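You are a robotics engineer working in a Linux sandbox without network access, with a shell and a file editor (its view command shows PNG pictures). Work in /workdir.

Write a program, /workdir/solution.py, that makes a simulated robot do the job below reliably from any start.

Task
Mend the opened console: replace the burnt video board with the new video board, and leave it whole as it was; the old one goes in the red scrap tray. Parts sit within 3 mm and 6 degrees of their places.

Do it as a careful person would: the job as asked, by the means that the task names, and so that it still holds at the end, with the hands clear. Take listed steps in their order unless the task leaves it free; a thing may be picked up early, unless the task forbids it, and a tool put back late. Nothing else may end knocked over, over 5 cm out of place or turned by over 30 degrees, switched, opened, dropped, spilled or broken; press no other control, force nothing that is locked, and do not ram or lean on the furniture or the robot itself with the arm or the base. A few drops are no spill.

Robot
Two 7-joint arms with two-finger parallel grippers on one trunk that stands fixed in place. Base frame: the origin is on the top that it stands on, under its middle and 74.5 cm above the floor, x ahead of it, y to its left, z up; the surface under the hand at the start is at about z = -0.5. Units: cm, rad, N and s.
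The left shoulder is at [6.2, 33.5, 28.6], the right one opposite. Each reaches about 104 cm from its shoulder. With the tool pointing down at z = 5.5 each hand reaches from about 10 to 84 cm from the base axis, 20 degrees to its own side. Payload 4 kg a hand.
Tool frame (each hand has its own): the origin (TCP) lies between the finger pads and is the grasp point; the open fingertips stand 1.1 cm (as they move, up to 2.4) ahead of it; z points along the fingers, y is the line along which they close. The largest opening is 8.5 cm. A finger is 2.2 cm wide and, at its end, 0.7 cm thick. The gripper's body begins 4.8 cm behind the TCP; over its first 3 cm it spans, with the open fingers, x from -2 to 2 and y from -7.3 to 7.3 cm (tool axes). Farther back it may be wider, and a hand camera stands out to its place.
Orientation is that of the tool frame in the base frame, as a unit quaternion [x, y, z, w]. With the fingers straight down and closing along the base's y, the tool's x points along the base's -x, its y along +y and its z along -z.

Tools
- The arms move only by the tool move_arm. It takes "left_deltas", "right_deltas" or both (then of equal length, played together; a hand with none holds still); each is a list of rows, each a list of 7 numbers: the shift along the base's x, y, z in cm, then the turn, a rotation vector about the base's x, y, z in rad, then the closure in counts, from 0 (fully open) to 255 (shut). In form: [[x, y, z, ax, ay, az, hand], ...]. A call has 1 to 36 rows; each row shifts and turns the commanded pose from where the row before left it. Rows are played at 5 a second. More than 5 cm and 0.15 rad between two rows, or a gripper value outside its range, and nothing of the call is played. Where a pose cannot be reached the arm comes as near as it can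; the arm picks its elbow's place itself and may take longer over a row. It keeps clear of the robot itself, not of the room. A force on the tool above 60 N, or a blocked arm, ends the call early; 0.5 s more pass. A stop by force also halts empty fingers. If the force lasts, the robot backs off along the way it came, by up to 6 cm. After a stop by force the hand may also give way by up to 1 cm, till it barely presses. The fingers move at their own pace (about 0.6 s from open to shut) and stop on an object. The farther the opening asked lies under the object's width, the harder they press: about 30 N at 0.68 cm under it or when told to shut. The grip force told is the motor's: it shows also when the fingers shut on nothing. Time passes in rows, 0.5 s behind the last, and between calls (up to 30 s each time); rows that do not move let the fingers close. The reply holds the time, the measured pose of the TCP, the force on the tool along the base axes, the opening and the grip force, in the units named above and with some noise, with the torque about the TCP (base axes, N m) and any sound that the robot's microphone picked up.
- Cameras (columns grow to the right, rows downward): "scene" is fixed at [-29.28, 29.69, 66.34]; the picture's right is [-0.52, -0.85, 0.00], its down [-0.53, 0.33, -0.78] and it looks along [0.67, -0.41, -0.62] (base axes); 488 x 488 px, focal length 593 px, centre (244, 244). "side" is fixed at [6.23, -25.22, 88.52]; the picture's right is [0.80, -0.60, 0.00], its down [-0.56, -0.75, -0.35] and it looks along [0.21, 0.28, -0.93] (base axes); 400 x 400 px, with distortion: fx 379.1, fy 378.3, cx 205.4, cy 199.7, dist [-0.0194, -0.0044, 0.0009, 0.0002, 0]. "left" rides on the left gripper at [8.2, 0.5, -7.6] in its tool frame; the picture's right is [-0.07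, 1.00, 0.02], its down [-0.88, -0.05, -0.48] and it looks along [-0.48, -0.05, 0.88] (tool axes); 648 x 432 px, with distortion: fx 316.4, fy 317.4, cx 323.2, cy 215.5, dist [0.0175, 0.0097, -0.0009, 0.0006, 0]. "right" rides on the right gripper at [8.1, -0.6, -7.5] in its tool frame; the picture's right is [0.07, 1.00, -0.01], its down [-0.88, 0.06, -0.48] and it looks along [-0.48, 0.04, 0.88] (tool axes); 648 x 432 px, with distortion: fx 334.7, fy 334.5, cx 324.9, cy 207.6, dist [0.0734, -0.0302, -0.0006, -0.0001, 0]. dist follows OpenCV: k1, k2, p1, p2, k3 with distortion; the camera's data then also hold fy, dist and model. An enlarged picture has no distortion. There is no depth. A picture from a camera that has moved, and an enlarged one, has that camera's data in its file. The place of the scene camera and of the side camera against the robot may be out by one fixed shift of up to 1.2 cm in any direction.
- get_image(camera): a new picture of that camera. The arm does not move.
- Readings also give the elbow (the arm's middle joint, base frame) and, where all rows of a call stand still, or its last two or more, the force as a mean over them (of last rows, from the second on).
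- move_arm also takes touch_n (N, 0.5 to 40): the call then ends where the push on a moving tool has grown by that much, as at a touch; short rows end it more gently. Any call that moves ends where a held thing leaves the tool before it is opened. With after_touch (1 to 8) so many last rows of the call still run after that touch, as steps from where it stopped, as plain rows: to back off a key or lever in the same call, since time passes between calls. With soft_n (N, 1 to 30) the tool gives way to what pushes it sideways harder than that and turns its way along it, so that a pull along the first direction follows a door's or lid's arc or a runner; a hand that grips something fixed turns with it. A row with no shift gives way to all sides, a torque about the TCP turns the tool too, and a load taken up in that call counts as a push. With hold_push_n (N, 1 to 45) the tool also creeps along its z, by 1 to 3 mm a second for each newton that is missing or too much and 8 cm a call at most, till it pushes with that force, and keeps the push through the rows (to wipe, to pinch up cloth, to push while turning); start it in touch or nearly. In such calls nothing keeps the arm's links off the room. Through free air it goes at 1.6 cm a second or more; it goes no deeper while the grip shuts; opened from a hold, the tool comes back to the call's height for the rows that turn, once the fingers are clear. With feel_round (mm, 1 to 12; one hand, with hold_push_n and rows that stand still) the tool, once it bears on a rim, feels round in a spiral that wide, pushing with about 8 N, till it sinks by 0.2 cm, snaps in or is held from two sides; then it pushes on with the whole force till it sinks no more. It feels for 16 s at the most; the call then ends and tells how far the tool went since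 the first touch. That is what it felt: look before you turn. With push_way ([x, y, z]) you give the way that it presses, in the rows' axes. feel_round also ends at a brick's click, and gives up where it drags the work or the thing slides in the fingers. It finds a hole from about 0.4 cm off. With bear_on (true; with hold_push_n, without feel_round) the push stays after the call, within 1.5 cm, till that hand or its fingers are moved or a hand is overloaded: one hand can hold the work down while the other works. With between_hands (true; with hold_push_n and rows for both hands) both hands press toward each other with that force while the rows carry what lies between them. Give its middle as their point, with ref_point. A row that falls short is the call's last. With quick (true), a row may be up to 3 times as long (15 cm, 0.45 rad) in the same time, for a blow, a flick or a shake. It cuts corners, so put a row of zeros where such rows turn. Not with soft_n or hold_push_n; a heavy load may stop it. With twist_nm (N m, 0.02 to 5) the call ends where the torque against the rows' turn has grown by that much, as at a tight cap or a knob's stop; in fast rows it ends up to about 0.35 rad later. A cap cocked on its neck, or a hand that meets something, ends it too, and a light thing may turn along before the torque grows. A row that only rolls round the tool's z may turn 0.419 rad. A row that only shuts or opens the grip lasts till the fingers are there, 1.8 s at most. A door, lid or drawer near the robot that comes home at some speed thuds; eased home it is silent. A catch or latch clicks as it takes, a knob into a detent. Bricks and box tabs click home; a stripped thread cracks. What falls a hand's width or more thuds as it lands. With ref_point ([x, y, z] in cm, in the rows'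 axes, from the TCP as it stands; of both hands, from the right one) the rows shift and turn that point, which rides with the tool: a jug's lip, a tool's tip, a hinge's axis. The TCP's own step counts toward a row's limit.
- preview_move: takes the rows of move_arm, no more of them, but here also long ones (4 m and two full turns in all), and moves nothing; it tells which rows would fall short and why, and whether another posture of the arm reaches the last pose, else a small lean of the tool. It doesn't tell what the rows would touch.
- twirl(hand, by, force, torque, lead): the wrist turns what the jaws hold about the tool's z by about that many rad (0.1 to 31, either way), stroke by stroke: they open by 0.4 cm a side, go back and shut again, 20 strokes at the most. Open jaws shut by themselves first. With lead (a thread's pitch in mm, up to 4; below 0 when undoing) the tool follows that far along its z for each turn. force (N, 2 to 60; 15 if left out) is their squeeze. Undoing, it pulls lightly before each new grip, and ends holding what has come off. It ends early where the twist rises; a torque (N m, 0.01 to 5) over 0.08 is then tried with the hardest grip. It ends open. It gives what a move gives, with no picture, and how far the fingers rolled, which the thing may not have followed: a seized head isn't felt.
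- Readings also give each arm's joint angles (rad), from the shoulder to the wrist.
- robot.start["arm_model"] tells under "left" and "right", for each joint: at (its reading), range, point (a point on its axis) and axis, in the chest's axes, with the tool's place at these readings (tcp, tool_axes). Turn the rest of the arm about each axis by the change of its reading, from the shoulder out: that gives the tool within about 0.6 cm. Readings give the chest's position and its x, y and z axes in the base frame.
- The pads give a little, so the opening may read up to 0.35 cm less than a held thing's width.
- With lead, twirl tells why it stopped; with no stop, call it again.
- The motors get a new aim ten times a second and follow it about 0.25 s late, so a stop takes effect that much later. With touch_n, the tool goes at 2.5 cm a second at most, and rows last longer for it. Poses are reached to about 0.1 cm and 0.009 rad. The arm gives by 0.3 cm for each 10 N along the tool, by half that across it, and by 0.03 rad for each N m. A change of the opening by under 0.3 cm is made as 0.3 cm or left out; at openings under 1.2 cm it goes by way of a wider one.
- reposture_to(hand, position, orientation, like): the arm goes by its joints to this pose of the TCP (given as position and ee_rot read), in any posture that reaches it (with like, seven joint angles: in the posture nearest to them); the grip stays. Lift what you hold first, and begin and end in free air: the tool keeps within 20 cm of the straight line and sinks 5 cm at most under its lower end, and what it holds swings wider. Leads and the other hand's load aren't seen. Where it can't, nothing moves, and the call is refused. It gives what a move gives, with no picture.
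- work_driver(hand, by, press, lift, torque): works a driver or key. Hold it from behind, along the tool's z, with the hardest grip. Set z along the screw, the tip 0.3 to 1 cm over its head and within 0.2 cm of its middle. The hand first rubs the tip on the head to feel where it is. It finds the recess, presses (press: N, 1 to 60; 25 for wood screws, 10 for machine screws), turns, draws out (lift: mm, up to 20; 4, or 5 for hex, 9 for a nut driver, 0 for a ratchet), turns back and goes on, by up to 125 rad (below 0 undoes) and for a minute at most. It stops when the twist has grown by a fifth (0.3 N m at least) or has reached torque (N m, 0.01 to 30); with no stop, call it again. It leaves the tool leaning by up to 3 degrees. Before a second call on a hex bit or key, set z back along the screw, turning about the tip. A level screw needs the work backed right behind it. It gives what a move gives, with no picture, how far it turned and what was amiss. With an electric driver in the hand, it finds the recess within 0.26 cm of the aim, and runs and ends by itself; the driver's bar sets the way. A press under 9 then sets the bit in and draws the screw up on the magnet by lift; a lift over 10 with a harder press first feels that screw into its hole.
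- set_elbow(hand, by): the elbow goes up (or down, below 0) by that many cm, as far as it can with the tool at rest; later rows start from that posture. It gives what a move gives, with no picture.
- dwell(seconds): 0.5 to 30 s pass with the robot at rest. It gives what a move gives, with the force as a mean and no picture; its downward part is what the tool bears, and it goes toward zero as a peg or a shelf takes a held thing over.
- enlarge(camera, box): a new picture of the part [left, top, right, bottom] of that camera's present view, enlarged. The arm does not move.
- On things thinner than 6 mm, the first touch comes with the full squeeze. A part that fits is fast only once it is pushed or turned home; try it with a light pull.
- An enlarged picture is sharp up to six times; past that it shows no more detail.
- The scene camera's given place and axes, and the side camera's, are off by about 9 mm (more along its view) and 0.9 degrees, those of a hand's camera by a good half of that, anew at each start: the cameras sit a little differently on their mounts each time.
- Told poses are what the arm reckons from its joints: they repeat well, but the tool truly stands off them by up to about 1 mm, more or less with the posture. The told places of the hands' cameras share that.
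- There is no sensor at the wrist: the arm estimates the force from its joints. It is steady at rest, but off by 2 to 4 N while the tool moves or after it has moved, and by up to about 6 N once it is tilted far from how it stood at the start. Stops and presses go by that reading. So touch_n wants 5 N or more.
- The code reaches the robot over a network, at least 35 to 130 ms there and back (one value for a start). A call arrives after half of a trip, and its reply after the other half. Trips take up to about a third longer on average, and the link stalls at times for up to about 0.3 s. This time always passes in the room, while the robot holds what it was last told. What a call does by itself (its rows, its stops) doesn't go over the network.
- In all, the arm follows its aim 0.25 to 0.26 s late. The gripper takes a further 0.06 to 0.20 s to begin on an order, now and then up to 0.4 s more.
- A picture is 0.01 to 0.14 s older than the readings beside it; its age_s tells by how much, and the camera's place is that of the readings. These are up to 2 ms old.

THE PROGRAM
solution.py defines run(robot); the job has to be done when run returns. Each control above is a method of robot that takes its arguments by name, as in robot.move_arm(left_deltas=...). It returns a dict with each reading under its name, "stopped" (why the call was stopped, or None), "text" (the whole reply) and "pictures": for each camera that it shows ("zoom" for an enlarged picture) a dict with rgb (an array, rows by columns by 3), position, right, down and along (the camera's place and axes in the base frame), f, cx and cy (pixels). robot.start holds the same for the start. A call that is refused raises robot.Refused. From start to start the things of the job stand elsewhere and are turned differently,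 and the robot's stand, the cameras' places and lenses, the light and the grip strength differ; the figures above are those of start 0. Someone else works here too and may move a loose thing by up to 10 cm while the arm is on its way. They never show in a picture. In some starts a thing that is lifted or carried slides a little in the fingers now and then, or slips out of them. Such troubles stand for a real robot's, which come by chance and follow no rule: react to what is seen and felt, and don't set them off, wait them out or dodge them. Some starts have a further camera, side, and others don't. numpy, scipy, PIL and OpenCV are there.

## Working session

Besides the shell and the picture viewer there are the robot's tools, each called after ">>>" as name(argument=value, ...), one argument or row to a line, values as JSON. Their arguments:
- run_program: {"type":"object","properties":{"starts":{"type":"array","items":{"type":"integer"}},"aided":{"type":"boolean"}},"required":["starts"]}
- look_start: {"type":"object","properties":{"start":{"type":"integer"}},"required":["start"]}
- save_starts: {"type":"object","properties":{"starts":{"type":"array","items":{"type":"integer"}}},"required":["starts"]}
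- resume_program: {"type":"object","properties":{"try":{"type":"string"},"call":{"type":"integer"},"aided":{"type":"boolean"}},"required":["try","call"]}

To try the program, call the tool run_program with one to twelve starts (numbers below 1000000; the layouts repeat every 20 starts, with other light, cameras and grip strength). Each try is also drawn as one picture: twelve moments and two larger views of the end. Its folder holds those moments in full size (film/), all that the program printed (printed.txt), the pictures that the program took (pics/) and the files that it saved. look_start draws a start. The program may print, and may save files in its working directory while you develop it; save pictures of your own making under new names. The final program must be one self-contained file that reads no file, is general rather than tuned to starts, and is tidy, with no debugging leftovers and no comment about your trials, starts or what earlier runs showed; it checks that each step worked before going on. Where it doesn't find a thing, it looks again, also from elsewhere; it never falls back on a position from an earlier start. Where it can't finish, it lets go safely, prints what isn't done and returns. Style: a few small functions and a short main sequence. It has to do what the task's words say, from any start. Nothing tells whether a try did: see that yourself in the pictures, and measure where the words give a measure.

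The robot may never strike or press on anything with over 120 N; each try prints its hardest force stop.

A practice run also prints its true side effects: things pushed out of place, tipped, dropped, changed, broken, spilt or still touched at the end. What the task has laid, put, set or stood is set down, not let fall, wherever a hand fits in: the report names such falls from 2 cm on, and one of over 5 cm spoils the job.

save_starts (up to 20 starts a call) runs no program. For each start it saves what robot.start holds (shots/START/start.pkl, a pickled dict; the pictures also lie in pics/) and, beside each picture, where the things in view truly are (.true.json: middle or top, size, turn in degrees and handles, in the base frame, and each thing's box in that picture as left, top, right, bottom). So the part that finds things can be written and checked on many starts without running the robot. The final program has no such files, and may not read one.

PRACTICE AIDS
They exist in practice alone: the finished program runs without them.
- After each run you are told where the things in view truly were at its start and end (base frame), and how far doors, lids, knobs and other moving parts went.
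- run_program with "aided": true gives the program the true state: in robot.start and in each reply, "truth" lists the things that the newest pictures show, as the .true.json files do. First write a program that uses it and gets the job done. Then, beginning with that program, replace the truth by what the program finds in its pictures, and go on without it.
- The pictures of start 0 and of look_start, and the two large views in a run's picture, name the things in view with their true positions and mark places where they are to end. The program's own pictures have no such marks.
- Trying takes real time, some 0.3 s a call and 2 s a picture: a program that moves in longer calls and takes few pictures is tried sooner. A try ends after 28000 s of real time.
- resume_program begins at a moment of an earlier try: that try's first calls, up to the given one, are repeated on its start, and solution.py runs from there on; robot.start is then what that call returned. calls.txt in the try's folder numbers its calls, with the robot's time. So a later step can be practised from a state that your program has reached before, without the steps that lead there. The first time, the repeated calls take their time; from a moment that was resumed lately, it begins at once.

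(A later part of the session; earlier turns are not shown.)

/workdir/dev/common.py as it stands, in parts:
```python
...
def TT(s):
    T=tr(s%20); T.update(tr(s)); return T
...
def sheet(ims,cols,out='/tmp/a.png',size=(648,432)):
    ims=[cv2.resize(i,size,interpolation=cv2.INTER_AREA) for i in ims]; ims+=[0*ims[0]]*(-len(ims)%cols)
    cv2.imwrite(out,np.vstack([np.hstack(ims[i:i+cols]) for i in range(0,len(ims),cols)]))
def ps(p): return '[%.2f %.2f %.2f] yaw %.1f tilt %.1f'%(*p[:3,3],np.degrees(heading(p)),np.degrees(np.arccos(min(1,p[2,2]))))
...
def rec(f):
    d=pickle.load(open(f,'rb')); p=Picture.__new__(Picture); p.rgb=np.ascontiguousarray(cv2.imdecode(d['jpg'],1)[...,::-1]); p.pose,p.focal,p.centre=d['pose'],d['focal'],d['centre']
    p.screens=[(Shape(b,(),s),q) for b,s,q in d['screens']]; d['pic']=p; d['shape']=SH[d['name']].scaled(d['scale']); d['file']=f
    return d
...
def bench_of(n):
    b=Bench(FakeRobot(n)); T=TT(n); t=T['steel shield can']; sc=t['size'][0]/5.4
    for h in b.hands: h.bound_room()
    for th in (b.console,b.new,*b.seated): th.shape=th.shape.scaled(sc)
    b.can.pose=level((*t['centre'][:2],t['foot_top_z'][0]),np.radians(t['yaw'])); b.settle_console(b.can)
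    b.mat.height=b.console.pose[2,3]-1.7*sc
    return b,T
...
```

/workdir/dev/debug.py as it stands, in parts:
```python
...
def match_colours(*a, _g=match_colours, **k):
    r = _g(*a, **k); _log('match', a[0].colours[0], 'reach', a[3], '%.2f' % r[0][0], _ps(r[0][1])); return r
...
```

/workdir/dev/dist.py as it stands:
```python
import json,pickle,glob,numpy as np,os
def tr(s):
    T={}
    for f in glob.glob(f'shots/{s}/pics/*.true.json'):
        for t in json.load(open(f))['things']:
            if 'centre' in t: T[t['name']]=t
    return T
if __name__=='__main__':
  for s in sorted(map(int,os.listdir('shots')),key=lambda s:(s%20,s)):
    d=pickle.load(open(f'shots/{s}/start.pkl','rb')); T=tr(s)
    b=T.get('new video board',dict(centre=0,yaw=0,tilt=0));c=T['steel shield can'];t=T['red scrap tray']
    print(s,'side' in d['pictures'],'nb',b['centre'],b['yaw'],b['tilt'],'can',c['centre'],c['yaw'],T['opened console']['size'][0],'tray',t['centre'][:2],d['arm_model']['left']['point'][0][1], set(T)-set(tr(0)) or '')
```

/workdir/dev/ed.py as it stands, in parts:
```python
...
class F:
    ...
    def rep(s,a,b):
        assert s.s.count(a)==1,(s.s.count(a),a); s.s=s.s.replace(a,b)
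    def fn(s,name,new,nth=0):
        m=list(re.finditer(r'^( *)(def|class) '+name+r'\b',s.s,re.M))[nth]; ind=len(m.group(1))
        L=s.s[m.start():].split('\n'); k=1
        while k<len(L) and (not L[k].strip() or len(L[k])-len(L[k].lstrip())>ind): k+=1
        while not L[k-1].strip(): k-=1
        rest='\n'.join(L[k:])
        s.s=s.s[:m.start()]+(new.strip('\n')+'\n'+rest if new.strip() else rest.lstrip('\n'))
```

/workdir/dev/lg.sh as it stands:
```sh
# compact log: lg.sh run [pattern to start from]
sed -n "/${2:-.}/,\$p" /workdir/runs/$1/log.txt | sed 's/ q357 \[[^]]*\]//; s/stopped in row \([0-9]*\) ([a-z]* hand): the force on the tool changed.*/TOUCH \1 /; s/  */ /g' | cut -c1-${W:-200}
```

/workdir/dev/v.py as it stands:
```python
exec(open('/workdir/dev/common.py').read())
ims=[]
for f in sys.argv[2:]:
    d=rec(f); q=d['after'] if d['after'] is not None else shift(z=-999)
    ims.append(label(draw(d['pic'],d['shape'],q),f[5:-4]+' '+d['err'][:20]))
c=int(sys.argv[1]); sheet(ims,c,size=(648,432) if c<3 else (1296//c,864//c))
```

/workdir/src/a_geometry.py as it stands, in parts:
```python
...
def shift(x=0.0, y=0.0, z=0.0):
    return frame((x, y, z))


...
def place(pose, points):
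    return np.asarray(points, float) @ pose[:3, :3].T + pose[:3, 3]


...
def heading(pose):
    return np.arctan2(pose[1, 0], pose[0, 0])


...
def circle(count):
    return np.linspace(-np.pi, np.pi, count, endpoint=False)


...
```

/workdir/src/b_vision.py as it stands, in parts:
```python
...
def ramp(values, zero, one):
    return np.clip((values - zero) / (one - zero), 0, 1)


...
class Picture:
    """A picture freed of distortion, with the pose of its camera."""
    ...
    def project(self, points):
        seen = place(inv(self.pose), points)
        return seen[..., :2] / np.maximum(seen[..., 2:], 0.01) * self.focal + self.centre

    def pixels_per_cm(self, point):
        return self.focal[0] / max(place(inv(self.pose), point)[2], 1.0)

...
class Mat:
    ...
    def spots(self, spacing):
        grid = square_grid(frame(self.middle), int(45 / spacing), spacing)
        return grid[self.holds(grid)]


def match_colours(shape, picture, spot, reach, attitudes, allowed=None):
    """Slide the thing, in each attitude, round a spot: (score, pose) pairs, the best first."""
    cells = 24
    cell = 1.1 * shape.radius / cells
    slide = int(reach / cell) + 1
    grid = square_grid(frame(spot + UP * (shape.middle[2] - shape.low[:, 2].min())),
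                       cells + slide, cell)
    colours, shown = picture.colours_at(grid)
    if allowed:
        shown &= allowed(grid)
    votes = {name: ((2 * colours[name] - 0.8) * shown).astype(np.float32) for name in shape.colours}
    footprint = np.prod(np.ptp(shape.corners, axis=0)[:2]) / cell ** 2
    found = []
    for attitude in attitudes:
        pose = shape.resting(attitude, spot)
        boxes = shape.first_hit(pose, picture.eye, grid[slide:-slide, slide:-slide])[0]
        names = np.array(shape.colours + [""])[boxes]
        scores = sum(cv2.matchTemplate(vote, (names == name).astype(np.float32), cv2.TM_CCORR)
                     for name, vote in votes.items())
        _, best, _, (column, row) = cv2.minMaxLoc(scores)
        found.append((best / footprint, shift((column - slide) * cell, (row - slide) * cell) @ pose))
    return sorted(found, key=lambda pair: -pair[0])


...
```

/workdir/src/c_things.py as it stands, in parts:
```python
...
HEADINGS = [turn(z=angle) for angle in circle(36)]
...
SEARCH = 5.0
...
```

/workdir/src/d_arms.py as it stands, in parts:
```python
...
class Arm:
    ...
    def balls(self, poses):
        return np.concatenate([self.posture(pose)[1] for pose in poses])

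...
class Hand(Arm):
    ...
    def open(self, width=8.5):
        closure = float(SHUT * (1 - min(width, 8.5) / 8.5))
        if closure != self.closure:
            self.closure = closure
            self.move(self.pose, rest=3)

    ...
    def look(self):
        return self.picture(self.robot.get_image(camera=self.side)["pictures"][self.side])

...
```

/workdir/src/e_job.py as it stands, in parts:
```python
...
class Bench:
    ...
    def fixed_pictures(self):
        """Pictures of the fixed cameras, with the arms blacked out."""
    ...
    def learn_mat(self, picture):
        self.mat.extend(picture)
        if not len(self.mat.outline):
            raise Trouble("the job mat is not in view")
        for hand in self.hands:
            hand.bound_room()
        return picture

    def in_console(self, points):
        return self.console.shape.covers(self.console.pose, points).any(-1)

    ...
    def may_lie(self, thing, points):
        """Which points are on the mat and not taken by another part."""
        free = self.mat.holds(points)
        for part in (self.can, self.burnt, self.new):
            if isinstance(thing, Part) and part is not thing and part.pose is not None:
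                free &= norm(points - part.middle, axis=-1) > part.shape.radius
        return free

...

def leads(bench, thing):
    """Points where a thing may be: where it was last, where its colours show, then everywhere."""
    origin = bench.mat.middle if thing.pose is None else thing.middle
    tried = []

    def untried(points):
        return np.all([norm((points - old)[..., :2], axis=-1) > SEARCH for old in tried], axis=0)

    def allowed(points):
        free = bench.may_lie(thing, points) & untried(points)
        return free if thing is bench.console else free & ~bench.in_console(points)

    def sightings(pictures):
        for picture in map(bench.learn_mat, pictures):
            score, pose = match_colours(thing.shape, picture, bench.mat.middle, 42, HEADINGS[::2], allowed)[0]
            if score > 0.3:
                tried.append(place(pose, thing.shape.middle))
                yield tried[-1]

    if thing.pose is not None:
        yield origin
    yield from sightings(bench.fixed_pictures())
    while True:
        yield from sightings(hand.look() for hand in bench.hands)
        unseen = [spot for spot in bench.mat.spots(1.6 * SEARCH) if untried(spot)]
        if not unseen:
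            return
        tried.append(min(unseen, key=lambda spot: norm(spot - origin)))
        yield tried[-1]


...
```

```bash
cd /workdir; cat > /tmp/t.py <<'E'
exec(open('/workdir/dev/common.py').read())
fs=sorted(glob.glob('runs/018_start9/pics/*scene.png')); print(fs)
ims=[cv2.imread(f) for f in fs][-2:]
sheet(ims,2,size=(648,648))
d=rec('runs/018_start9/223_measure_new.pkl'); print(d['truth'], ps(d['before']), d['pic'].eye)
print(TT(9)['new video board'])
E
python /tmp/t.py
```

```text
['runs/018_start9/pics/000_scene.png', 'runs/018_start9/pics/001_scene.png', 'runs/018_start9/pics/120_scene.png', 'runs/018_start9/pics/205_scene.png']
{'name': 'new video board', 'centre': [41.2, -23.7, 0.9], 'size': [4.5, 3.1, 1.4], 'yaw': 121.0, 'tilt': 0, 'foot_top_z': [0.1, 1.6]} [40.95 -23.83 0.19] yaw 120.0 tilt 0.0 [ 49.54  -21.454  17.607]
{'name': 'new video board', 'centre': [41.1, -23.7, 0.9], 'size': [4.5, 3.1, 1.4], 'yaw': 121.0, 'tilt': 0, 'foot_top_z': [0.1, 1.6], 'box': [-28, 86, 15, 133]}
```

View /tmp/a.png

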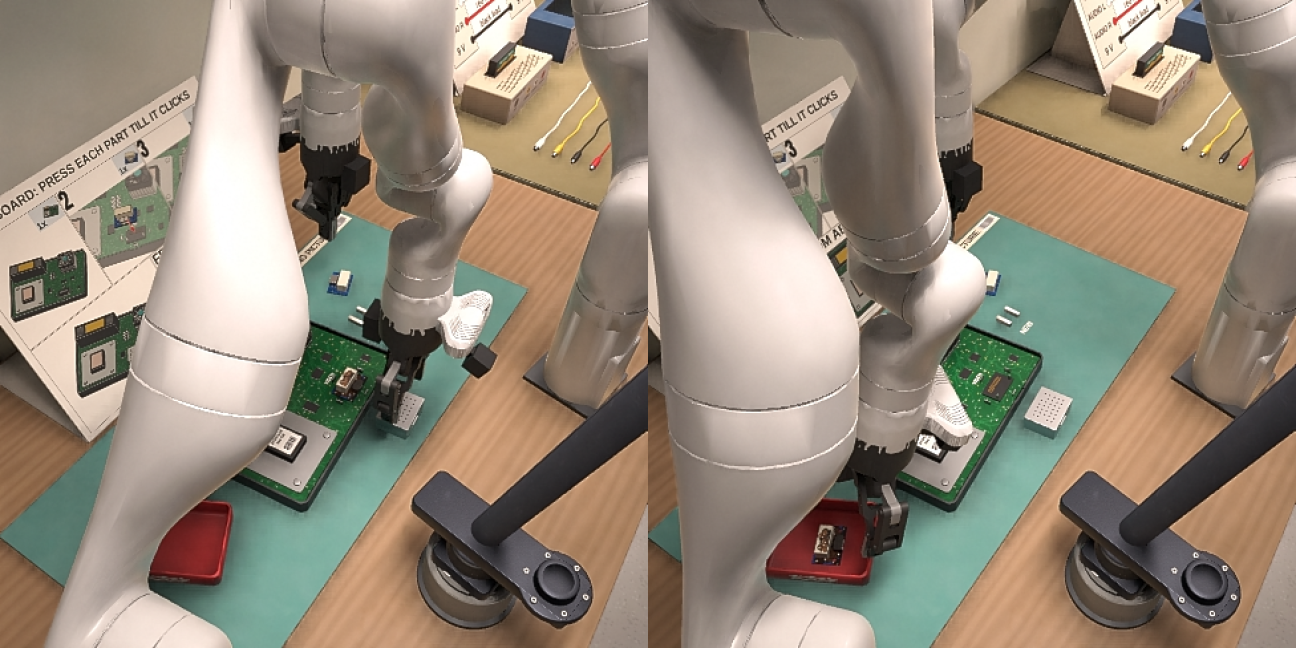

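```bash
cd /workdir; cp -r src src_018; cat dev/ed.py; ls dev; cat > dev/bench_far.py <<'E'
exec(open('/workdir/dev/common.py').read())
import collections
N={'console':'opened console','tray':'red scrap tray','new':'new video board'}
res=collections.defaultdict(list)
for n in range(0,60,int(sys.argv[1])):
    b,T=bench_of(n); P=b.robot.start['pictures']
    b.robot.get_image=lambda camera: dict(pictures=P)
    pics=dict(zip(b.fixed_cameras,b.fixed_pictures())); pics.update({h.side:h.look() for h in b.hands})
    for k,name in N.items():
        th=getattr(b,k)
        def allowed(p):
            f=b.may_lie(th,p); return f if th is b.console else f&~b.in_console(p)
        for c,p in pics.items():
            s,pose=match_colours(th.shape,p,b.mat.middle,42,HEADINGS[::2],allowed)[0]
            e=norm((place(pose,th.shape.middle)-T[name]['centre'])[:2])
            res[k,c if c in('scene','side') else 'hand',e<4].append((round(s,2),n))
for k in sorted(res): 
    v=sorted(res[k]); print(k,len(v),'over .3:',sum(s>.3 for s,_ in v), v[:6] if k[2] else v[::-1][:6], 'median',v[len(v)//2][0])
E
time python dev/bench_far.py 1
```

```text
import re
class F:
    def __init__(s,k): import glob; s.f=glob.glob(f'/workdir/src/{k}_*.py')[0]; s.s=open(s.f).read()
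    def __enter__(s): return s
    def __exit__(s,*a):
        if a[0] is None: open(s.f,'w').write(s.s)
    def rep(s,a,b):
        assert s.s.count(a)==1,(s.s.count(a),a); s.s=s.s.replace(a,b)
    def fn(s,name,new,nth=0):
        m=list(re.finditer(r'^( *)(def|class) '+name+r'\b',s.s,re.M))[nth]; ind=len(m.group(1))
        L=s.s[m.start():].split('\n'); k=1
        while k<len(L) and (not L[k].strip() or len(L[k])-len(L[k].lstrip())>ind): k+=1
        while not L[k-1].strip(): k-=1
        rest='\n'.join(L[k:])
        s.s=s.s[:m.start()]+(new.strip('\n')+'\n'+rest if new.strip() else rest.lstrip('\n'))
bench_fit.py
build.sh
col.py
common.py
debug.py
dist.py
e1.py
e2.py
e3.py
e4.py
e5.py
e6.py
ed.py
g1.py
g2.py
lg.sh
lib.py
mont.py
t1.py
t2.py
t3.py
t4.py
t5.py
t6.py
top.py
v.py
vis0.py
('console', 'hand', np.False_) 16 over .3: 1 [(np.float64(0.33), 49), (np.float64(0.29), 22), (np.float64(0.23), 50), (np.float64(0.16), 40), (np.float64(0.16), 13), (np.float64(0.15), 53)] median 0.14
('console', 'hand', np.True_) 104 over .3: 88 [(np.float64(0.05), 40), (np.float64(0.12), 41), (np.float64(0.14), 22), (np.float64(0.15), 16), (np.float64(0.18), 12), (np.float64(0.19), 15)] median 0.54
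('console', 'scene', np.False_) 5 over .3: 5 [(np.float64(0.63), 42), (np.float64(0.57), 3), (np.float64(0.48), 44), (np.float64(0.34), 32), (np.float64(0.33), 5)] median 0.48
('console', 'scene', np.True_) 55 over .3: 55 [(np.float64(0.44), 2), (np.float64(0.46), 12), (np.float64(0.5), 25), (np.float64(0.5), 41), (np.float64(0.52), 58), (np.float64(0.54), 15)] median 0.67
('console', 'side', np.False_) 1 over .3: 0 [(np.float64(0.28), 13)] median 0.28
('console', 'side', np.True_) 59 over .3: 58 [(np.float64(0.3), 57), (np.float64(0.39), 29), (np.float64(0.42), 8), (np.float64(0.48), 41), (np.float64(0.5), 58), (np.float64(0.57), 23)] median 0.68
('new', 'hand', np.False_) 50 over .3: 44 [(np.float64(0.91), 51), (np.float64(0.84), 50), (np.float64(0.8), 18), (np.float64(0.79), 51), (np.float64(0.75), 45), (np.float64(0.75), 44)] median 0.56
('new', 'hand', np.True_) 70 over .3: 70 [(np.float64(0.45), 50), (np.float64(0.55), 28), (np.float64(0.59), 39), (np.float64(0.6), 11), (np.float64(0.61), 6), (np.float64(0.61), 46)] median 0.75
('new', 'scene', np.False_) 30 over .3: 30 [(np.float64(1.07), 20), (np.float64(1.0), 50), (np.float64(1.0), 21), (np.float64(0.98), 18), (np.float64(0.97), 49), (np.float64(0.96), 0)] median 0.91
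('new', 'scene', np.True_) 30 over .3: 30 [(np.float64(0.66), 43), (np.float64(0.68), 33), (np.float64(0.78), 58), (np.float64(0.79), 28), (np.float64(0.87), 24), (np.float64(0.88), 59)] median 0.94
('new', 'side', np.False_) 13 over .3: 11 [(np.float64(0.74), 43), (np.float64(0.67), 18), (np.float64(0.65), 11), (np.float64(0.64), 21), (np.float64(0.62), 46), (np.float64(0.62), 8)] median 0.61
('new', 'side', np.True_) 47 over .3: 47 [(np.float64(0.53), 45), (np.float64(0.55), 25), (np.float64(0.56), 5), (np.float64(0.56), 49), (np.float64(0.62), 47), (np.float64(0.63), 27)] median 0.74
('tray', 'hand', np.False_) 49 over .3: 1 [(np.float64(0.31), 27), (np.float64(0.0), 57), (np.float64(0.0), 54), (np.float64(0.0), 53), (np.float64(0.0), 53), (np.float64(0.0), 52)] median 0.0
('tray', 'hand', np.True_) 71 over .3: 52 [(np.float64(0.0), 21), (np.float64(0.0), 30), (np.float64(0.0), 59), (np.float64(0.02), 11), (np.float64(0.02), 17), (np.float64(0.03), 50)] median 0.81
('tray', 'scene', np.False_) 10 over .3: 3 [(np.float64(1.45), 42), (np.float64(1.2), 21), (np.float64(1.04), 34), (np.float64(0.3), 12), (np.float64(0.0), 33), (np.float64(0.0), 32)] median 0.0
('tray', 'scene', np.True_) 50 over .3: 49 [(np.float64(0.3), 27), (np.float64(0.48), 15), (np.float64(0.88), 44), (np.float64(0.95), 28), (np.float64(1.0), 45), (np.float64(1.0), 56)] median 1.24
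('tray', 'side', np.False_) 6 over .3: 0 [(np.float64(0.0), 50), (np.float64(0.0), 49), (np.float64(0.0), 41), (np.float64(0.0), 36), (np.float64(0.0), 29), (np.float64(0.0), 26)] median 0.0
('tray', 'side', np.True_) 54 over .3: 49 [(np.float64(0.1), 15), (np.float64(0.11), 4), (np.float64(0.18), 55), (np.float64(0.21), 37), (np.float64(0.27), 8), (np.float64(0.34), 10)] median 1.06
real	3m5.803s
user	2m51.622s
sys	0m15.394s
```

```bash
cd /workdir; cat > /tmp/e.py <<'E'
import sys; sys.path.insert(0,'/workdir/dev')
from ed import F
with F('b') as f:
    f.rep('''    footprint = np.prod''','''    votes["around"] = -0.4 * np.maximum.reduce(list(votes.values())).clip(0)
    footprint = np.prod''')
    f.rep('shape.colours + [""]','shape.colours + ["around"]')
E
python /tmp/e.py; sed -i 's/(round(s,2),n)/(round(float(s),2),n)/' dev/bench_far.py; time python dev/bench_far.py 1
```

```text
('console', 'hand', np.False_) 14 over .3: 0 [(0.22, 22), (0.17, 50), (0.15, 13), (0.11, 40), (0.11, 33), (0.1, 33)] median 0.09
('console', 'hand', np.True_) 106 over .3: 81 [(0.04, 40), (0.06, 41), (0.1, 49), (0.1, 53), (0.12, 16), (0.12, 22)] median 0.44
('console', 'scene', np.False_) 10 over .3: 2 [(0.52, 42), (0.32, 3), (0.19, 41), (0.19, 21), (0.18, 12), (0.16, 8)] median 0.18
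('console', 'scene', np.True_) 50 over .3: 48 [(0.21, 25), (0.26, 45), (0.34, 13), (0.36, 22), (0.39, 33), (0.39, 49)] median 0.52
('console', 'side', np.False_) 1 over .3: 0 [(0.08, 13)] median 0.08
('console', 'side', np.True_) 59 over .3: 54 [(0.12, 57), (0.21, 29), (0.29, 8), (0.29, 14), (0.29, 41), (0.32, 18)] median 0.56
('new', 'hand', np.False_) 42 over .3: 32 [(0.64, 50), (0.61, 11), (0.56, 29), (0.56, 15), (0.55, 40), (0.54, 51)] median 0.43
('new', 'hand', np.True_) 78 over .3: 78 [(0.35, 50), (0.46, 18), (0.49, 9), (0.49, 30), (0.5, 11), (0.52, 28)] median 0.69
('new', 'scene', np.False_) 18 over .3: 17 [(0.91, 51), (0.69, 7), (0.61, 45), (0.6, 21), (0.59, 37), (0.57, 22)] median 0.52
('new', 'scene', np.True_) 42 over .3: 42 [(0.53, 43), (0.63, 36), (0.68, 33), (0.69, 44), (0.7, 40), (0.7, 49)] median 0.85
('new', 'side', np.False_) 8 over .3: 6 [(0.52, 11), (0.47, 37), (0.43, 8), (0.42, 36), (0.38, 57), (0.37, 20)] median 0.42
('new', 'side', np.True_) 52 over .3: 52 [(0.46, 5), (0.46, 25), (0.46, 45), (0.47, 18), (0.53, 46), (0.56, 49)] median 0.7
('tray', 'hand', np.False_) 49 over .3: 0 [(0.3, 27), (0.0, 57), (0.0, 54), (0.0, 53), (0.0, 53), (0.0, 52)] median 0.0
('tray', 'hand', np.True_) 71 over .3: 52 [(0.0, 21), (0.0, 30), (0.0, 59), (0.02, 11), (0.02, 17), (0.03, 50)] median 0.81
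('tray', 'scene', np.False_) 10 over .3: 3 [(1.4, 42), (1.2, 21), (1.04, 34), (0.29, 12), (0.0, 33), (0.0, 32)] median 0.0
('tray', 'scene', np.True_) 50 over .3: 49 [(0.3, 27), (0.48, 15), (0.88, 44), (0.94, 28), (0.98, 56), (1.0, 45)] median 1.24
('tray', 'side', np.False_) 6 over .3: 0 [(0.0, 50), (0.0, 49), (0.0, 41), (0.0, 36), (0.0, 29), (0.0, 26)] median 0.0
('tray', 'side', np.True_) 54 over .3: 49 [(0.1, 15), (0.11, 4), (0.18, 55), (0.21, 37), (0.27, 8), (0.34, 10)] median 1.05
real	3m22.572s
user	3m8.380s
sys	0m15.527s
```

```bash
cd /workdir; cp src_018/b_vision.py src/; sed "s/^N=.*/N={'new':'new video board'}\nNEW_BOARD=video_board('blue','cream')/" dev/bench_far.py > /tmp/bf.py; time python /tmp/bf.py 1
```

```text
('new', 'hand', np.False_) 44 over .3: 35 [(0.7, 51), (0.69, 50), (0.67, 51), (0.61, 11), (0.59, 44), (0.59, 15)] median 0.44
('new', 'hand', np.True_) 76 over .3: 76 [(0.44, 50), (0.45, 9), (0.49, 11), (0.49, 31), (0.53, 28), (0.57, 55)] median 0.71
('new', 'scene', np.False_) 21 over .3: 21 [(0.9, 51), (0.84, 20), (0.8, 49), (0.8, 36), (0.8, 21), (0.76, 37)] median 0.69
('new', 'scene', np.True_) 39 over .3: 39 [(0.65, 33), (0.66, 43), (0.74, 58), (0.77, 26), (0.77, 28), (0.77, 40)] median 0.91
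('new', 'side', np.False_) 6 over .3: 3 [(0.46, 18), (0.39, 11), (0.36, 8), (0.29, 20), (0.12, 28), (0.12, 14)] median 0.36
('new', 'side', np.True_) 54 over .3: 54 [(0.36, 36), (0.4, 57), (0.46, 37), (0.53, 25), (0.53, 45), (0.53, 49)] median 0.69
real	2m32.941s
user	2m19.956s
sys	0m14.249s
```

```bash
cd /workdir; cat > /tmp/e.py <<'E'
import sys; sys.path.insert(0,'/workdir/dev')
from ed import F
with F('b') as f:
    f.rep('''        scores = sum(cv2.matchTemplate(vote, (names == name).astype(np.float32), cv2.TM_CCORR)
                     for name, vote in votes.items())
        _, best, _, (column, row) = cv2.minMaxLoc(scores)
        found.append((best / footprint, shift(''','''        scores = [cv2.matchTemplate(vote, np.float32((names == name) / footprint), cv2.TM_CCORR)
                  for name, vote in votes.items()]
        _, best, _, (column, row) = cv2.minMaxLoc(sum(scores) * ramp(scores[0], -0.05, 0.2))
        found.append((best, shift(''')
    f.rep('''    """Slide the thing, in each attitude, round a spot: (score, pose) pairs, the best first."""''',
'''    """Slide the thing, in each attitude, round a spot: (score, pose) pairs, the best first.

    The colour of its first box has to show for the others to count.
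    """''')
E
python /tmp/e.py; (python dev/bench_far.py 1 > /tmp/far.txt &) ; cat > dev/bench_spot.py <<'E'
exec(open('/workdir/dev/common.py').read())
for k in ('new','burnt','console','scrap'):
  good,bad=[],[]
  for f in sorted(glob.glob(f'runs/0[123]*_start*/*spot_{k}.pkl')):
    d=rec(f); t=d['truth']; g=d['args'][0]
    s,pose=match_colours(d['shape'],d['pic'],g,SEARCH,HEADINGS)[0]
    there=t is not None and abs((g-t['centre'])[:2]).max()<SEARCH-.3
    if there:
        e=norm((place(pose,d['shape'].middle)-t['centre'])[:2]); a=(np.degrees(heading(pose))-t['yaw']+90)%180-90
        good.append((round(s,2),round(float(e),1),round(a),f[5:-4]))
    elif t is None or norm((place(pose,d['shape'].middle)-t['centre'])[:2])>4: bad.append((round(s,2),f[5:-4]))
  print(k,len(good),'lowest',sorted(good)[:5],'\n worst',sorted(good,key=lambda x:-x[1]-abs(x[2])/20)[:4],'\n false',len(bad),sorted(bad)[::-1][:6],flush=True)
E
python dev/bench_spot.py; sleep 150; cat /tmp/far.txt
```

```text
new 24 lowest [(-0.0, 8.2, 39, '018_start8/164_spot_new'), (0.03, 0.2, -1, '012_start0/130_spot_new'), (0.08, 0.1, -1, '018_start9/222_spot_new'), (0.11, 0.9, 14, '017_start11/253_spot_new'), (0.2, 0.3, -7, '018_start19/182_spot_new')] 
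 worst [(-0.0, 8.2, 39, '018_start8/164_spot_new'), (0.11, 0.9, 14, '017_start11/253_spot_new'), (1.03, 0.5, 4, '013_start11/150_spot_new'), (0.94, 0.6, 1, '014_start5/181_spot_new')] 
 false 36 [(0.2, '018_start7/210_spot_new'), (0.17, '018_start9/367_spot_new'), (0.16, '018_start9/243_spot_new'), (0.16, '018_start9/195_spot_new'), (0.16, '017_start11/232_spot_new'), (0.15, '018_start9/280_spot_new')]
burnt 25 lowest [(0.42, 0.1, -3, '014_start18/214_spot_burnt'), (0.51, 0.1, 4, '017_start11/196_spot_burnt'), (0.63, 0.6, 0, '018_start9/171_spot_burnt'), (0.83, 0.4, 5, '018_start15/164_spot_burnt'), (0.85, 0.3, 0, '018_start19/174_spot_burnt')] 
 worst [(0.86, 0.6, -6, '013_start0/123_spot_burnt'), (0.89, 0.6, 4, '017_start11/170_spot_burnt'), (0.89, 0.5, 4, '013_start11/137_spot_burnt'), (0.83, 0.4, 5, '018_start15/164_spot_burnt')] 
 false 9 [(0.73, '014_start18/250_spot_burnt'), (0.66, '017_start11/180_spot_burnt'), (0.42, '014_start18/326_spot_burnt'), (0.42, '014_start18/321_spot_burnt'), (0.41, '014_start18/269_spot_burnt'), (0.34, '014_start18/223_spot_burnt')]
console 44 lowest [(0.28, 0.0, 4, '018_start7/145_spot_console'), (0.33, 0.8, 1, '013_start1/082_spot_console'), (0.38, 0.1, 1, '013_start1/090_spot_console'), (0.39, 0.0, 0, '018_start14/232_spot_console'), (0.4, 0.1, 1, '013_start1/086_spot_console')] 
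 worst [(0.69, 2.4, 4, '014_start6/006_spot_console'), (0.71, 2.4, -2, '018_start13/009_spot_console'), (0.76, 1.8, -2, '018_start15/008_spot_console'), (0.77, 1.5, 5, '018_start10/006_spot_console')] 
 false 0 []
scrap 72 lowest [(0.42, 0.1, -3, '014_start2/139_spot_scrap'), (0.42, 0.1, -3, '018_start2/138_spot_scrap'), (0.48, 0.3, -3, '014_start2/147_spot_scrap'), (0.53, 0.1, -3, '018_start2/146_spot_scrap'), (0.59, 0.5, 2, '014_start4/148_spot_scrap')] 
 worst [(0.77, 0.5, -5, '013_start11/125_spot_scrap'), (0.64, 0.6, -3, '018_start14/177_spot_scrap'), (0.59, 0.5, 2, '014_start4/148_spot_scrap'), (0.65, 0.5, -2, '018_start12/161_spot_scrap')] 
 false 5 [(-0.0, '018_start9/113_spot_scrap'), (-0.0, '018_start19/118_spot_scrap'), (-0.0, '018_start15/114_spot_scrap'), (-0.0, '018_start14/120_spot_scrap'), (-0.0, '018_start12/112_spot_scrap')]
```

```bash
cd /workdir; pkill -f bench_far; cp src_018/b_vision.py src/; cat > /tmp/e.py <<'E'
import sys; sys.path.insert(0,'/workdir/dev')
from ed import F
with F('b') as f:
    f.rep('''    votes = {name: ((2 * colours[name] - 0.8) * shown).astype(np.float32) for name in shape.colours}
''','''    votes = {name: np.float32((2 * colours[name] - 0.8) * shown) for name in shape.colours}
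    votes["around"] = np.float32(-0.5 * colours["cream"] * shown)  # paper and glare match much
''')
    f.rep('shape.colours + [""]','shape.colours + ["around"]')
    f.rep('(names == name).astype(np.float32)','np.float32(names == name)')
with F('e') as f:
    f.fn('fixed_pictures','''
    def overviews(self):
        """New pictures of all cameras, those of the fixed ones with the arms blacked out."""
        for camera in self.fixed_cameras:
            picture = Picture(self.robot.get_image(camera=camera)["pictures"][camera])
            for *middle, radius in np.concatenate([hand.balls([hand.pose]) for hand in self.hands]):
                cv2.circle(picture.rgb, picture.project(middle).astype(int).tolist(),
                           int(radius * picture.pixels_per_cm(middle)), (0, 0, 0), cv2.FILLED)
            yield self.learn_mat(picture)
        for hand in self.hands:
            yield self.learn_mat(hand.look())
''')
    f.fn('leads','''
def leads(bench, thing):
    """Points where a thing may be: where it was last, where its colours show, then everywhere."""
    origin = bench.mat.middle if thing.pose is None else thing.middle
    tried = []

    def untried(points):
        return np.all([norm((points - old)[..., :2], axis=-1) > SEARCH for old in tried], axis=0)

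    def allowed(points):
        free = bench.may_lie(thing, points) & untried(points)
        return free if thing is bench.console else free & ~bench.in_console(points)

    if thing.pose is not None:
        yield origin
    while True:
        sightings = [match_colours(thing.shape, picture, bench.mat.middle, 42, HEADINGS[::2], allowed)[0]
                     for picture in bench.overviews()]
        score, pose = max(sightings, key=lambda sighting: sighting[0])
        points = [spot for spot in bench.mat.spots(1.6 * SEARCH) if untried(spot)]
        if not points:
            return
        if score > 0.3 and untried(place(pose, thing.shape.middle)):
            points = [place(pose, thing.shape.middle)]
        tried.append(min(points, key=lambda point: norm(point - origin)))
        yield tried[-1]
''')
E
python /tmp/e.py; cat > dev/bench_far.py <<'E'
exec(open('/workdir/dev/common.py').read())
N={'console':'opened console','tray':'red scrap tray','new':'new video board'}
res={k:{} for k in N}
for n in range(0,60,int(sys.argv[1])):
  for side in (1,0):
    b,T=bench_of(n); P=b.robot.start['pictures']
    b.robot.get_image=lambda camera: dict(pictures=P)
    if not side: b.fixed_cameras=['scene']
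    for k,name in N.items():
        if k not in sys.argv[2:]: continue
        th=getattr(b,k); keep=th.pose
        if k=='console': th.pose=None
        for i,p in enumerate(leads(b,th)):
            if norm((p-T[name]['centre'])[:2])<5 or i==2: break
        th.pose=keep
        res[k].setdefault((side,i),[]).append(n)
for k in res: print(k,{a:(len(v) if a[1]==0 else v) for a,v in sorted(res[k].items())})
E
(python dev/bench_far.py 1 new console > /tmp/far.txt 2>&1 &); python dev/bench_spot.py; sleep 400; cat /tmp/far.txt
```

```text
new 24 lowest [(np.float64(0.46), 0.1, -1, '018_start9/222_spot_new'), (np.float64(0.57), 0.2, -1, '018_start8/164_spot_new'), (np.float64(0.6), 0.0, 4, '014_start3/216_spot_new'), (np.float64(0.63), 0.1, -1, '012_start0/130_spot_new'), (np.float64(0.63), 0.2, 3, '018_start12/181_spot_new')] 
 worst [(np.float64(0.82), 0.8, 1, '014_start5/181_spot_new'), (np.float64(0.99), 0.5, 4, '013_start11/150_spot_new'), (np.float64(0.66), 0.5, 4, '017_start11/253_spot_new'), (np.float64(0.97), 0.2, -5, '014_start1/165_spot_new')] 
 false 36 [(np.float64(0.47), '018_start9/251_spot_new'), (np.float64(0.42), '017_start11/232_spot_new'), (np.float64(0.39), '018_start9/367_spot_new'), (np.float64(0.39), '018_start9/267_spot_new'), (np.float64(0.39), '018_start7/210_spot_new'), (np.float64(0.38), '018_start9/235_spot_new')]
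burnt 25 lowest [(np.float64(0.46), 0.3, -3, '014_start18/214_spot_burnt'), (np.float64(0.53), 0.1, 4, '017_start11/196_spot_burnt'), (np.float64(0.65), 0.3, -2, '018_start7/166_spot_burnt'), (np.float64(0.67), 0.2, -2, '018_start7/171_spot_burnt'), (np.float64(0.79), 0.6, 0, '018_start9/171_spot_burnt')] 
 worst [(np.float64(0.91), 0.6, 4, '017_start11/170_spot_burnt'), (np.float64(0.94), 0.5, 4, '013_start0/123_spot_burnt'), (np.float64(0.9), 0.5, 4, '013_start11/137_spot_burnt'), (np.float64(0.79), 0.6, 0, '018_start9/171_spot_burnt')] 
 false 9 [(np.float64(0.53), '017_start11/180_spot_burnt'), (np.float64(0.42), '014_start18/326_spot_burnt'), (np.float64(0.42), '014_start18/321_spot_burnt'), (np.float64(0.4), '014_start18/269_spot_burnt'), (np.float64(0.32), '014_start18/250_spot_burnt'), (np.float64(0.18), '014_start18/223_spot_burnt')]
console 44 lowest [(np.float64(0.17), 0.0, 4, '018_start7/145_spot_console'), (np.float64(0.38), 0.0, 0, '018_start14/232_spot_console'), (np.float64(0.38), 0.1, 1, '013_start1/086_spot_console'), (np.float64(0.39), 0.1, 1, '013_start1/090_spot_console'), (np.float64(0.39), 0.2, 1, '013_start1/082_spot_console')] 
 worst [(np.float64(0.56), 2.4, 4, '014_start6/006_spot_console'), (np.float64(0.61), 2.4, -2, '018_start13/009_spot_console'), (np.float64(0.71), 1.8, -2, '018_start15/008_spot_console'), (np.float64(0.59), 1.5, 5, '018_start10/006_spot_console')] 
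 false 0 []
scrap 72 lowest [(np.float64(0.4), 0.1, -3, '014_start2/139_spot_scrap'), (np.float64(0.41), 0.1, -3, '018_start2/138_spot_scrap'), (np.float64(0.46), 0.3, -3, '014_start2/147_spot_scrap'), (np.float64(0.51), 0.1, -3, '018_start2/146_spot_scrap'), (np.float64(0.58), 0.5, 2, '014_start4/148_spot_scrap')] 
 worst [(np.float64(0.75), 0.5, -5, '013_start11/125_spot_scrap'), (np.float64(0.63), 0.6, -3, '018_start14/177_spot_scrap'), (np.float64(0.73), 0.3, -7, '018_start13/136_spot_scrap'), (np.float64(0.58), 0.5, 2, '014_start4/148_spot_scrap')] 
 false 5 [(np.float64(-0.63), '018_start19/118_spot_scrap'), (np.float64(-0.72), '018_start12/112_spot_scrap'), (np.float64(-0.84), '018_start15/114_spot_scrap'), (np.float64(-0.98), '018_start14/120_spot_scrap'), (np.float64(-0.99), '018_start9/113_spot_scrap')]
console {(0, 0): 60, (1, 0): 60}
tray {}
new {(0, 0): 56, (0, 1): [57], (0, 2): [5, 22, 45], (1, 0): 58, (1, 1): [57], (1, 2): [45]}
```

```bash
cd /workdir; grep -h "match green reach 5" runs/01[4-8]*/log.txt | awk '{print $7}' | sort | head -12 | tr '\n' ' '; grep -h "match red reach 5" runs/01[4-8]*/log.txt | awk '{print $7}' | sort -n | head -16 | tr '\n' ' '; echo; W=190 sh dev/lg.sh 018_start7 "pick_up burnt" | grep -v " repo \|choose" | head -90
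```

```text
0.41 0.52 0.54 0.58 0.59 0.61 0.61 0.67 0.68 0.69 0.70 0.71 -0.83 -0.81 -0.80 -0.66 -0.53 0.41 0.42 0.48 0.52 0.59 0.62 0.63 0.64 0.65 0.67 0.71 
102 148.1 > pick_up burnt board
102 148.1 > take_hold left burnt board
107 154.3 move l [0. 0.03 0.06] -> [33.47, -5.84, 9.09] F [0.1, 0.7, 0.1] w 8.51 
108 156.1 move l [0. 0. 0.] -> [33.46, -5.84, 9.08] F [0.1, 0.7, 0.1] w 4.32 
109 156.1 MEASURE burnt board [32.78 -5.79 2.63] y-94.0 t0.0 => [32.80 -5.77 2.72] y-94.0 t0.0 [0.85] TRUE d [-0.1 0.03 0.02] y -94.0 t 0
110 157.4 move l [ 0. 0.02 -1.83] -> [33.43, -5.73, 7.27] F [0.0, 0.5, -0.8] w 4.32 
111 159.4 move l [ 0.05 -0.09 -1.65] -> [33.48, -5.84, 5.59] F [-0.4, 0.8, -1.5] w 4.32 
112 161.2 move l [0. 0. 0.] -> [33.48, -5.86, 5.7] F [-0.2, -0.1, -1.2] w 3.36 
112 161.2 > pull_out left
112 161.2 > bracing_poses right
114 163.6 move r [ 0.02 -0.02 0.06] -> [47.0, -20.02, 13.31] F [-0.5, 0.0, 0.0] w 0.0 
117 168.1 move r [-1.23 1.16 -2.44] -> [36.94, -10.79, 5.79] F [1.8, 1.0, 1.4] w 0.0 
118 170.7 move r [ 0. 0. -1.8] -> [36.99, -10.8, 4.93] F [0.7, -0.7, 2.7] w 0.0 TOUCH 10 
119 173.1 move r [0. 0. 0.] -> [37.01, -10.81, 4.89] F [-3.4, -5.0, 37.5] w 0.0 
120 174.5 move l [0. 0. 0.3] -> [33.48, -5.85, 5.68] F [0.7, -1.6, -10.4] w 3.36 
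121 176.1 move l [ 0.02 -0.03 0.3 ] -> [33.48, -5.85, 5.68] F [-0.4, -0.4, -18.2] w 3.36 
122 177.6 move l [-0. -0. 0.3] -> [33.48, -5.85, 5.68] F [0.1, -1.2, -24.1] w 3.36 
123 179.2 move l [ 0.01 -0.02 0.3 ] -> [33.48, -5.85, 5.68] F [1.0, -2.4, -28.2] w 3.36 
124 180.8 move l [ 0.03 -0.04 0.3 ] -> [33.59, -5.96, 7.19] F [0.0, 1.1, -1.0] w 3.36 heard: pop
125 181.8 move l [ 0.06 -0.01 0.02] -> [33.57, -5.93, 7.14] F [0.1, 1.1, -1.1] w 3.36 
126 183.0 move l [0. 0. 0.36] -> [33.59, -5.97, 7.55] F [-0.2, -0.3, -0.6] w 3.36 
127 185.2 move r [0. 0. 3.5] -> [37.03, -10.79, 6.86] F [0.1, -0.2, -0.9] w 0.0 
128 186.4 move r [ 1.2 -1.16 1.42] -> [38.18, -12.0, 8.29] F [0.5, 0.8, -0.1] w 0.0 
131 189.5 match charred reach 1.5 0.84 [32.90 -5.77 4.59] y-93.8 t0.2
131 189.5 MEASURE burnt board [32.91 -5.90 4.60] y-93.8 t0.3 => [32.90 -5.88 4.51] y-93.8 t0.2 [0.68 0.72 0.76 0.76 0.71 0.75 0.53 0.72 0.58 0.66 0.36 0.36 0.31] TRUE d [-0.1 0.02 0.02] y -9
131 189.5 > carry left
133 192.4 TROUBLE in carry the burnt board is not between the fingers
133 192.4 TROUBLE in scrap_burnt_board the burnt board is not between the fingers
133 192.4 > empty_hands
134 193.8 move l [0. 0. 8.64] -> [36.24, 2.52, 16.58] F [0.8, 0.8, -0.3] w 0.0 
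135 195.0 move r [0. 0. 3.31] -> [46.98, -20.05, 16.54] F [-0.9, 0.6, -1.2] w 0.0 
135 195.0 > find_seat
135 195.0 > find console
139 200.3 move l [0.01 0.04 0.01] -> [24.29, 17.79, 14.56] F [0.2, 0.7, -0.2] w 0.0 
143 205.6 move r [ 0.04 -0.04 -0.03] -> [43.55, -1.2, 25.62] F [0.5, 0.0, -1.5] w 0.0 
144 207.8 move r [0. 0. 0.] -> [43.56, -1.2, 25.6] F [0.5, -0.1, -1.6] w 8.51 
145 207.8 match green reach 5.0 0.41 [33.15 -6.22 2.33] y-90.0 t0.0
145 207.8 SPOT console [32.80 -5.77 2.40] y-94.0 t0.0 => [33.15 -6.22 2.33] y-90.0 t0.0 [] TRUE d [0.04 0.02 0.01] y -94.0 t 0
150 214.6 move r [ 0.03 -0.01 0.01] -> [30.26, -5.78, 10.2] F [-0.8, 1.0, -0.1] w 8.51 
151 214.6 MEASURE socket [32.80 -5.77 2.40] y-94.0 t0.0 => [32.84 -5.72 2.23] y-94.2 t0.0 [0.95]
151 214.6 > scrap_burnt_board
151 214.6 > find scrap tray
154 218.2 move l [-0.06 -0.05 0.06] -> [38.58, 16.81, 14.65] F [0.8, -0.2, -0.5] w 0.0 
155 220.3 move l [0. 0. 0.] -> [38.59, 16.81, 14.65] F [0.7, -0.3, -0.5] w 8.51 
156 220.3 match red reach 5.0 1.04 [42.21 19.54 0.55] y-110.0 t0.0
156 220.3 SPOT scrap tray [41.88 19.21 0.55] y-110.0 t0.0 => [42.21 19.54 0.55] y-110.0 t0.0 [] TRUE d [0.21 0.14 0.05] y 72.0 t 0
156 220.3 > find burnt board
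161 226.7 move r [0.02 0.03 0.04] -> [38.29, -24.21, 14.6] F [0.5, -0.5, 1.8] w 8.51 
165 231.4 move l [ 0.03 0.04 -0.03] -> [34.17, 1.71, 11.63] F [-0.3, 0.9, -1.2] w 8.51 
166 231.4 match charred reach 5.0 0.93 [35.60 0.70 2.23] y-90.0 t0.0
166 231.4 SPOT burnt board [35.59 2.42 4.93] y-85.9 t0.3 => [35.60 0.70 2.23] y-90.0 t0.0 [] TRUE d [ 0.3 0.1 -0.37] y -88.0 t 6
167 231.4 MEASURE burnt board [35.60 0.70 2.23] y-90.0 t0.0 => [35.24 0.62 2.67] y-87.8 t5.5 [0.57 0.59 0.88] TRUE d [-0.05 -0.05 0.07] y -88.0 t 6
168 231.4 SPOT burnt board [35.59 2.42 4.93] y-85.9 t0.3 => [35.24 0.62 2.67] y-87.8 t5.5 [0.57 0.59 0.88] TRUE d [-0.05 -0.05 0.07] y -88.0 t 6
168 231.4 > pick_up burnt board
168 231.4 > find burnt board
170 233.7 move l [-0.05 0.04 -0.02] -> [33.67, -0.17, 11.68] F [-0.5, 0.3, -0.2] w 8.51 
171 233.7 match charred reach 5.0 0.95 [35.52 0.69 2.23] y-90.0 t0.0
171 233.7 SPOT burnt board [35.24 0.62 2.67] y-87.8 t5.5 => [35.52 0.69 2.23] y-90.0 t0.0 [] TRUE d [ 0.22 0.09 -0.37] y -88.0 t 6
172 233.7 MEASURE burnt board [35.52 0.69 2.23] y-90.0 t0.0 => [35.25 0.62 2.62] y-87.9 t5.3 [0.6 0.61 0.86] TRUE d [-0.05 -0.04 0.02] y -88.0 t 6
173 233.7 SPOT burnt board [35.24 0.62 2.67] y-87.8 t5.5 => [35.25 0.62 2.62] y-87.9 t5.3 [0.6 0.61 0.86] TRUE d [-0.05 -0.04 0.02] y -88.0 t 6
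173 233.7 > take_hold left burnt board
176 237.1 move l [ 0.01 0.07 -0.03] -> [35.96, 0.16, 9.01] F [0.2, 0.9, -0.6] w 8.51 
177 238.9 move l [0. 0. 0.] -> [35.96, 0.15, 9.02] F [0.3, 0.9, -0.5] w 4.37 
178 238.9 MEASURE burnt board [35.25 0.62 2.62] y-87.9 t5.3 => [35.25 0.60 2.61] y-87.8 t5.3 [0.89] TRUE d [-0.05 -0.06 0.01] y -88.0 t 6
179 240.2 move l [-0. 0.06 -1.87] -> [35.94, 0.17, 7.07] F [0.5, 0.5, -0.5] w 4.37 
180 242.2 move l [-0. 0.19 -1.56] -> [35.89, 0.35, 5.58] F [0.0, 2.0, -0.5] w 4.37 
181 244.0 move l [0. 0. 0.] -> [35.98, 0.38, 5.6] F [0.5, 3.3, 0.9] w 3.36 
182 245.6 move l [0. 0. 1.6] -> [35.95, 0.36, 7.14] F [0.5, 1.2, -1.0] w 3.36 
183 245.6 match charred reach 1.5 0.90 [35.12 0.73 4.22] y-87.7 t5.4
183 245.6 MEASURE burnt board [35.28 0.61 4.24] y-87.8 t5.4 => [35.21 0.62 4.15] y-87.7 t5.4 [0.7 0.7 0.73 0.73 0.73 0.59 0.4 0.73 0.36 0.36 0.34 0.41 0.32] TRUE d [-0.09 -0.05 0.05] y -88.0
183 245.6 > carry left
188 251.7 move l [-0.01 -0.03 0.02] -> [42.18, 19.55, 7.77] F [0.7, 0.6, 0.3] w 3.36 
189 251.7 match red reach 5.0 0.62 [42.21 19.87 0.55] y-110.0 t0.0
189 251.7 SPOT scrap tray [42.21 19.54 0.55] y-110.0 t0.0 => [42.21 19.87 0.55] y-110.0 t0.0 [] TRUE d [0.21 0.47 0.05] y 72.0 t 0
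189 251.7 > set_down left
190 257.0 move l [ 0. 0. -5.23] -> [42.24, 19.48, 3.96] F [0.3, 1.1, -0.5] w 3.36 TOUCH 23 
191 258.8 move l [0. 0. 0.] -> [42.25, 19.47, 3.96] F [0.7, 0.9, -1.4] w 4.39 
192 260.4 move l [-0. -0.01 3. ] -> [42.18, 19.52, 6.98] F [1.4, 0.4, -0.1] w 4.39 
192 260.4 > find scrap tray
195 264.2 move l [-0. 0.01 0.02] -> [40.15, 16.47, 14.57] F [-0.6, -0.2, -0.6] w 4.39 
196 265.9 move l [0. 0. 0.] -> [40.15, 16.47, 14.57] F [-0.6, -0.1, -0.5] w 8.51 
197 265.9 match red reach 5.0 0.71 [42.21 19.87 0.55] y-110.0 t0.0
197 265.9 SPOT scrap tray [42.21 19.87 0.55] y-110.0 t0.0 => [42.21 19.87 0.55] y-110.0 t0.0 [] TRUE d [0.21 0.47 0.05] y 72.0 t 0
197 265.9 > find burnt board
200 269.2 move l [-0.02 0. -0.01] -> [41.19, 17.41, 9.99] F [0.4, 0.8, -1.2] w 8.51 
201 269.2 match charred reach 5.0 0.89 [41.83 19.29 0.55] y-50.0 t0.0
201 269.2 SPOT burnt board [41.70 19.03 0.98] y-50.2 t0.4 => [41.83 19.29 0.55] y-50.0 t0.0 [] TRUE d [ 0.13 0.19 -0.35] y -50.0 t 0
202 269.2 MEASURE burnt board [41.83 19.29 0.55] y-50.0 t0.0 => [41.66 19.01 1.04] y-50.0 t0.0 [0.82] TRUE d [-0.04 -0.09 0.14] y -50.0 t 0
203 269.2 SPOT burnt board [41.70 19.03 0.98] y-50.2 t0.4 => [41.66 19.01 1.04] y-50.0 t0.0 [0.82] TRUE d [-0.04 -0.09 0.14] y -50.0 t 0
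203 269.2 > fit new board
```

```bash
cd /workdir; python dev/v.py 2 runs/018_start7/145_spot_console.pkl runs/018_start14/232_spot_console.pkl runs/018_start2/138_spot_scrap.pkl runs/018_start13/009_spot_console.pkl
```

```text
(no output)
```

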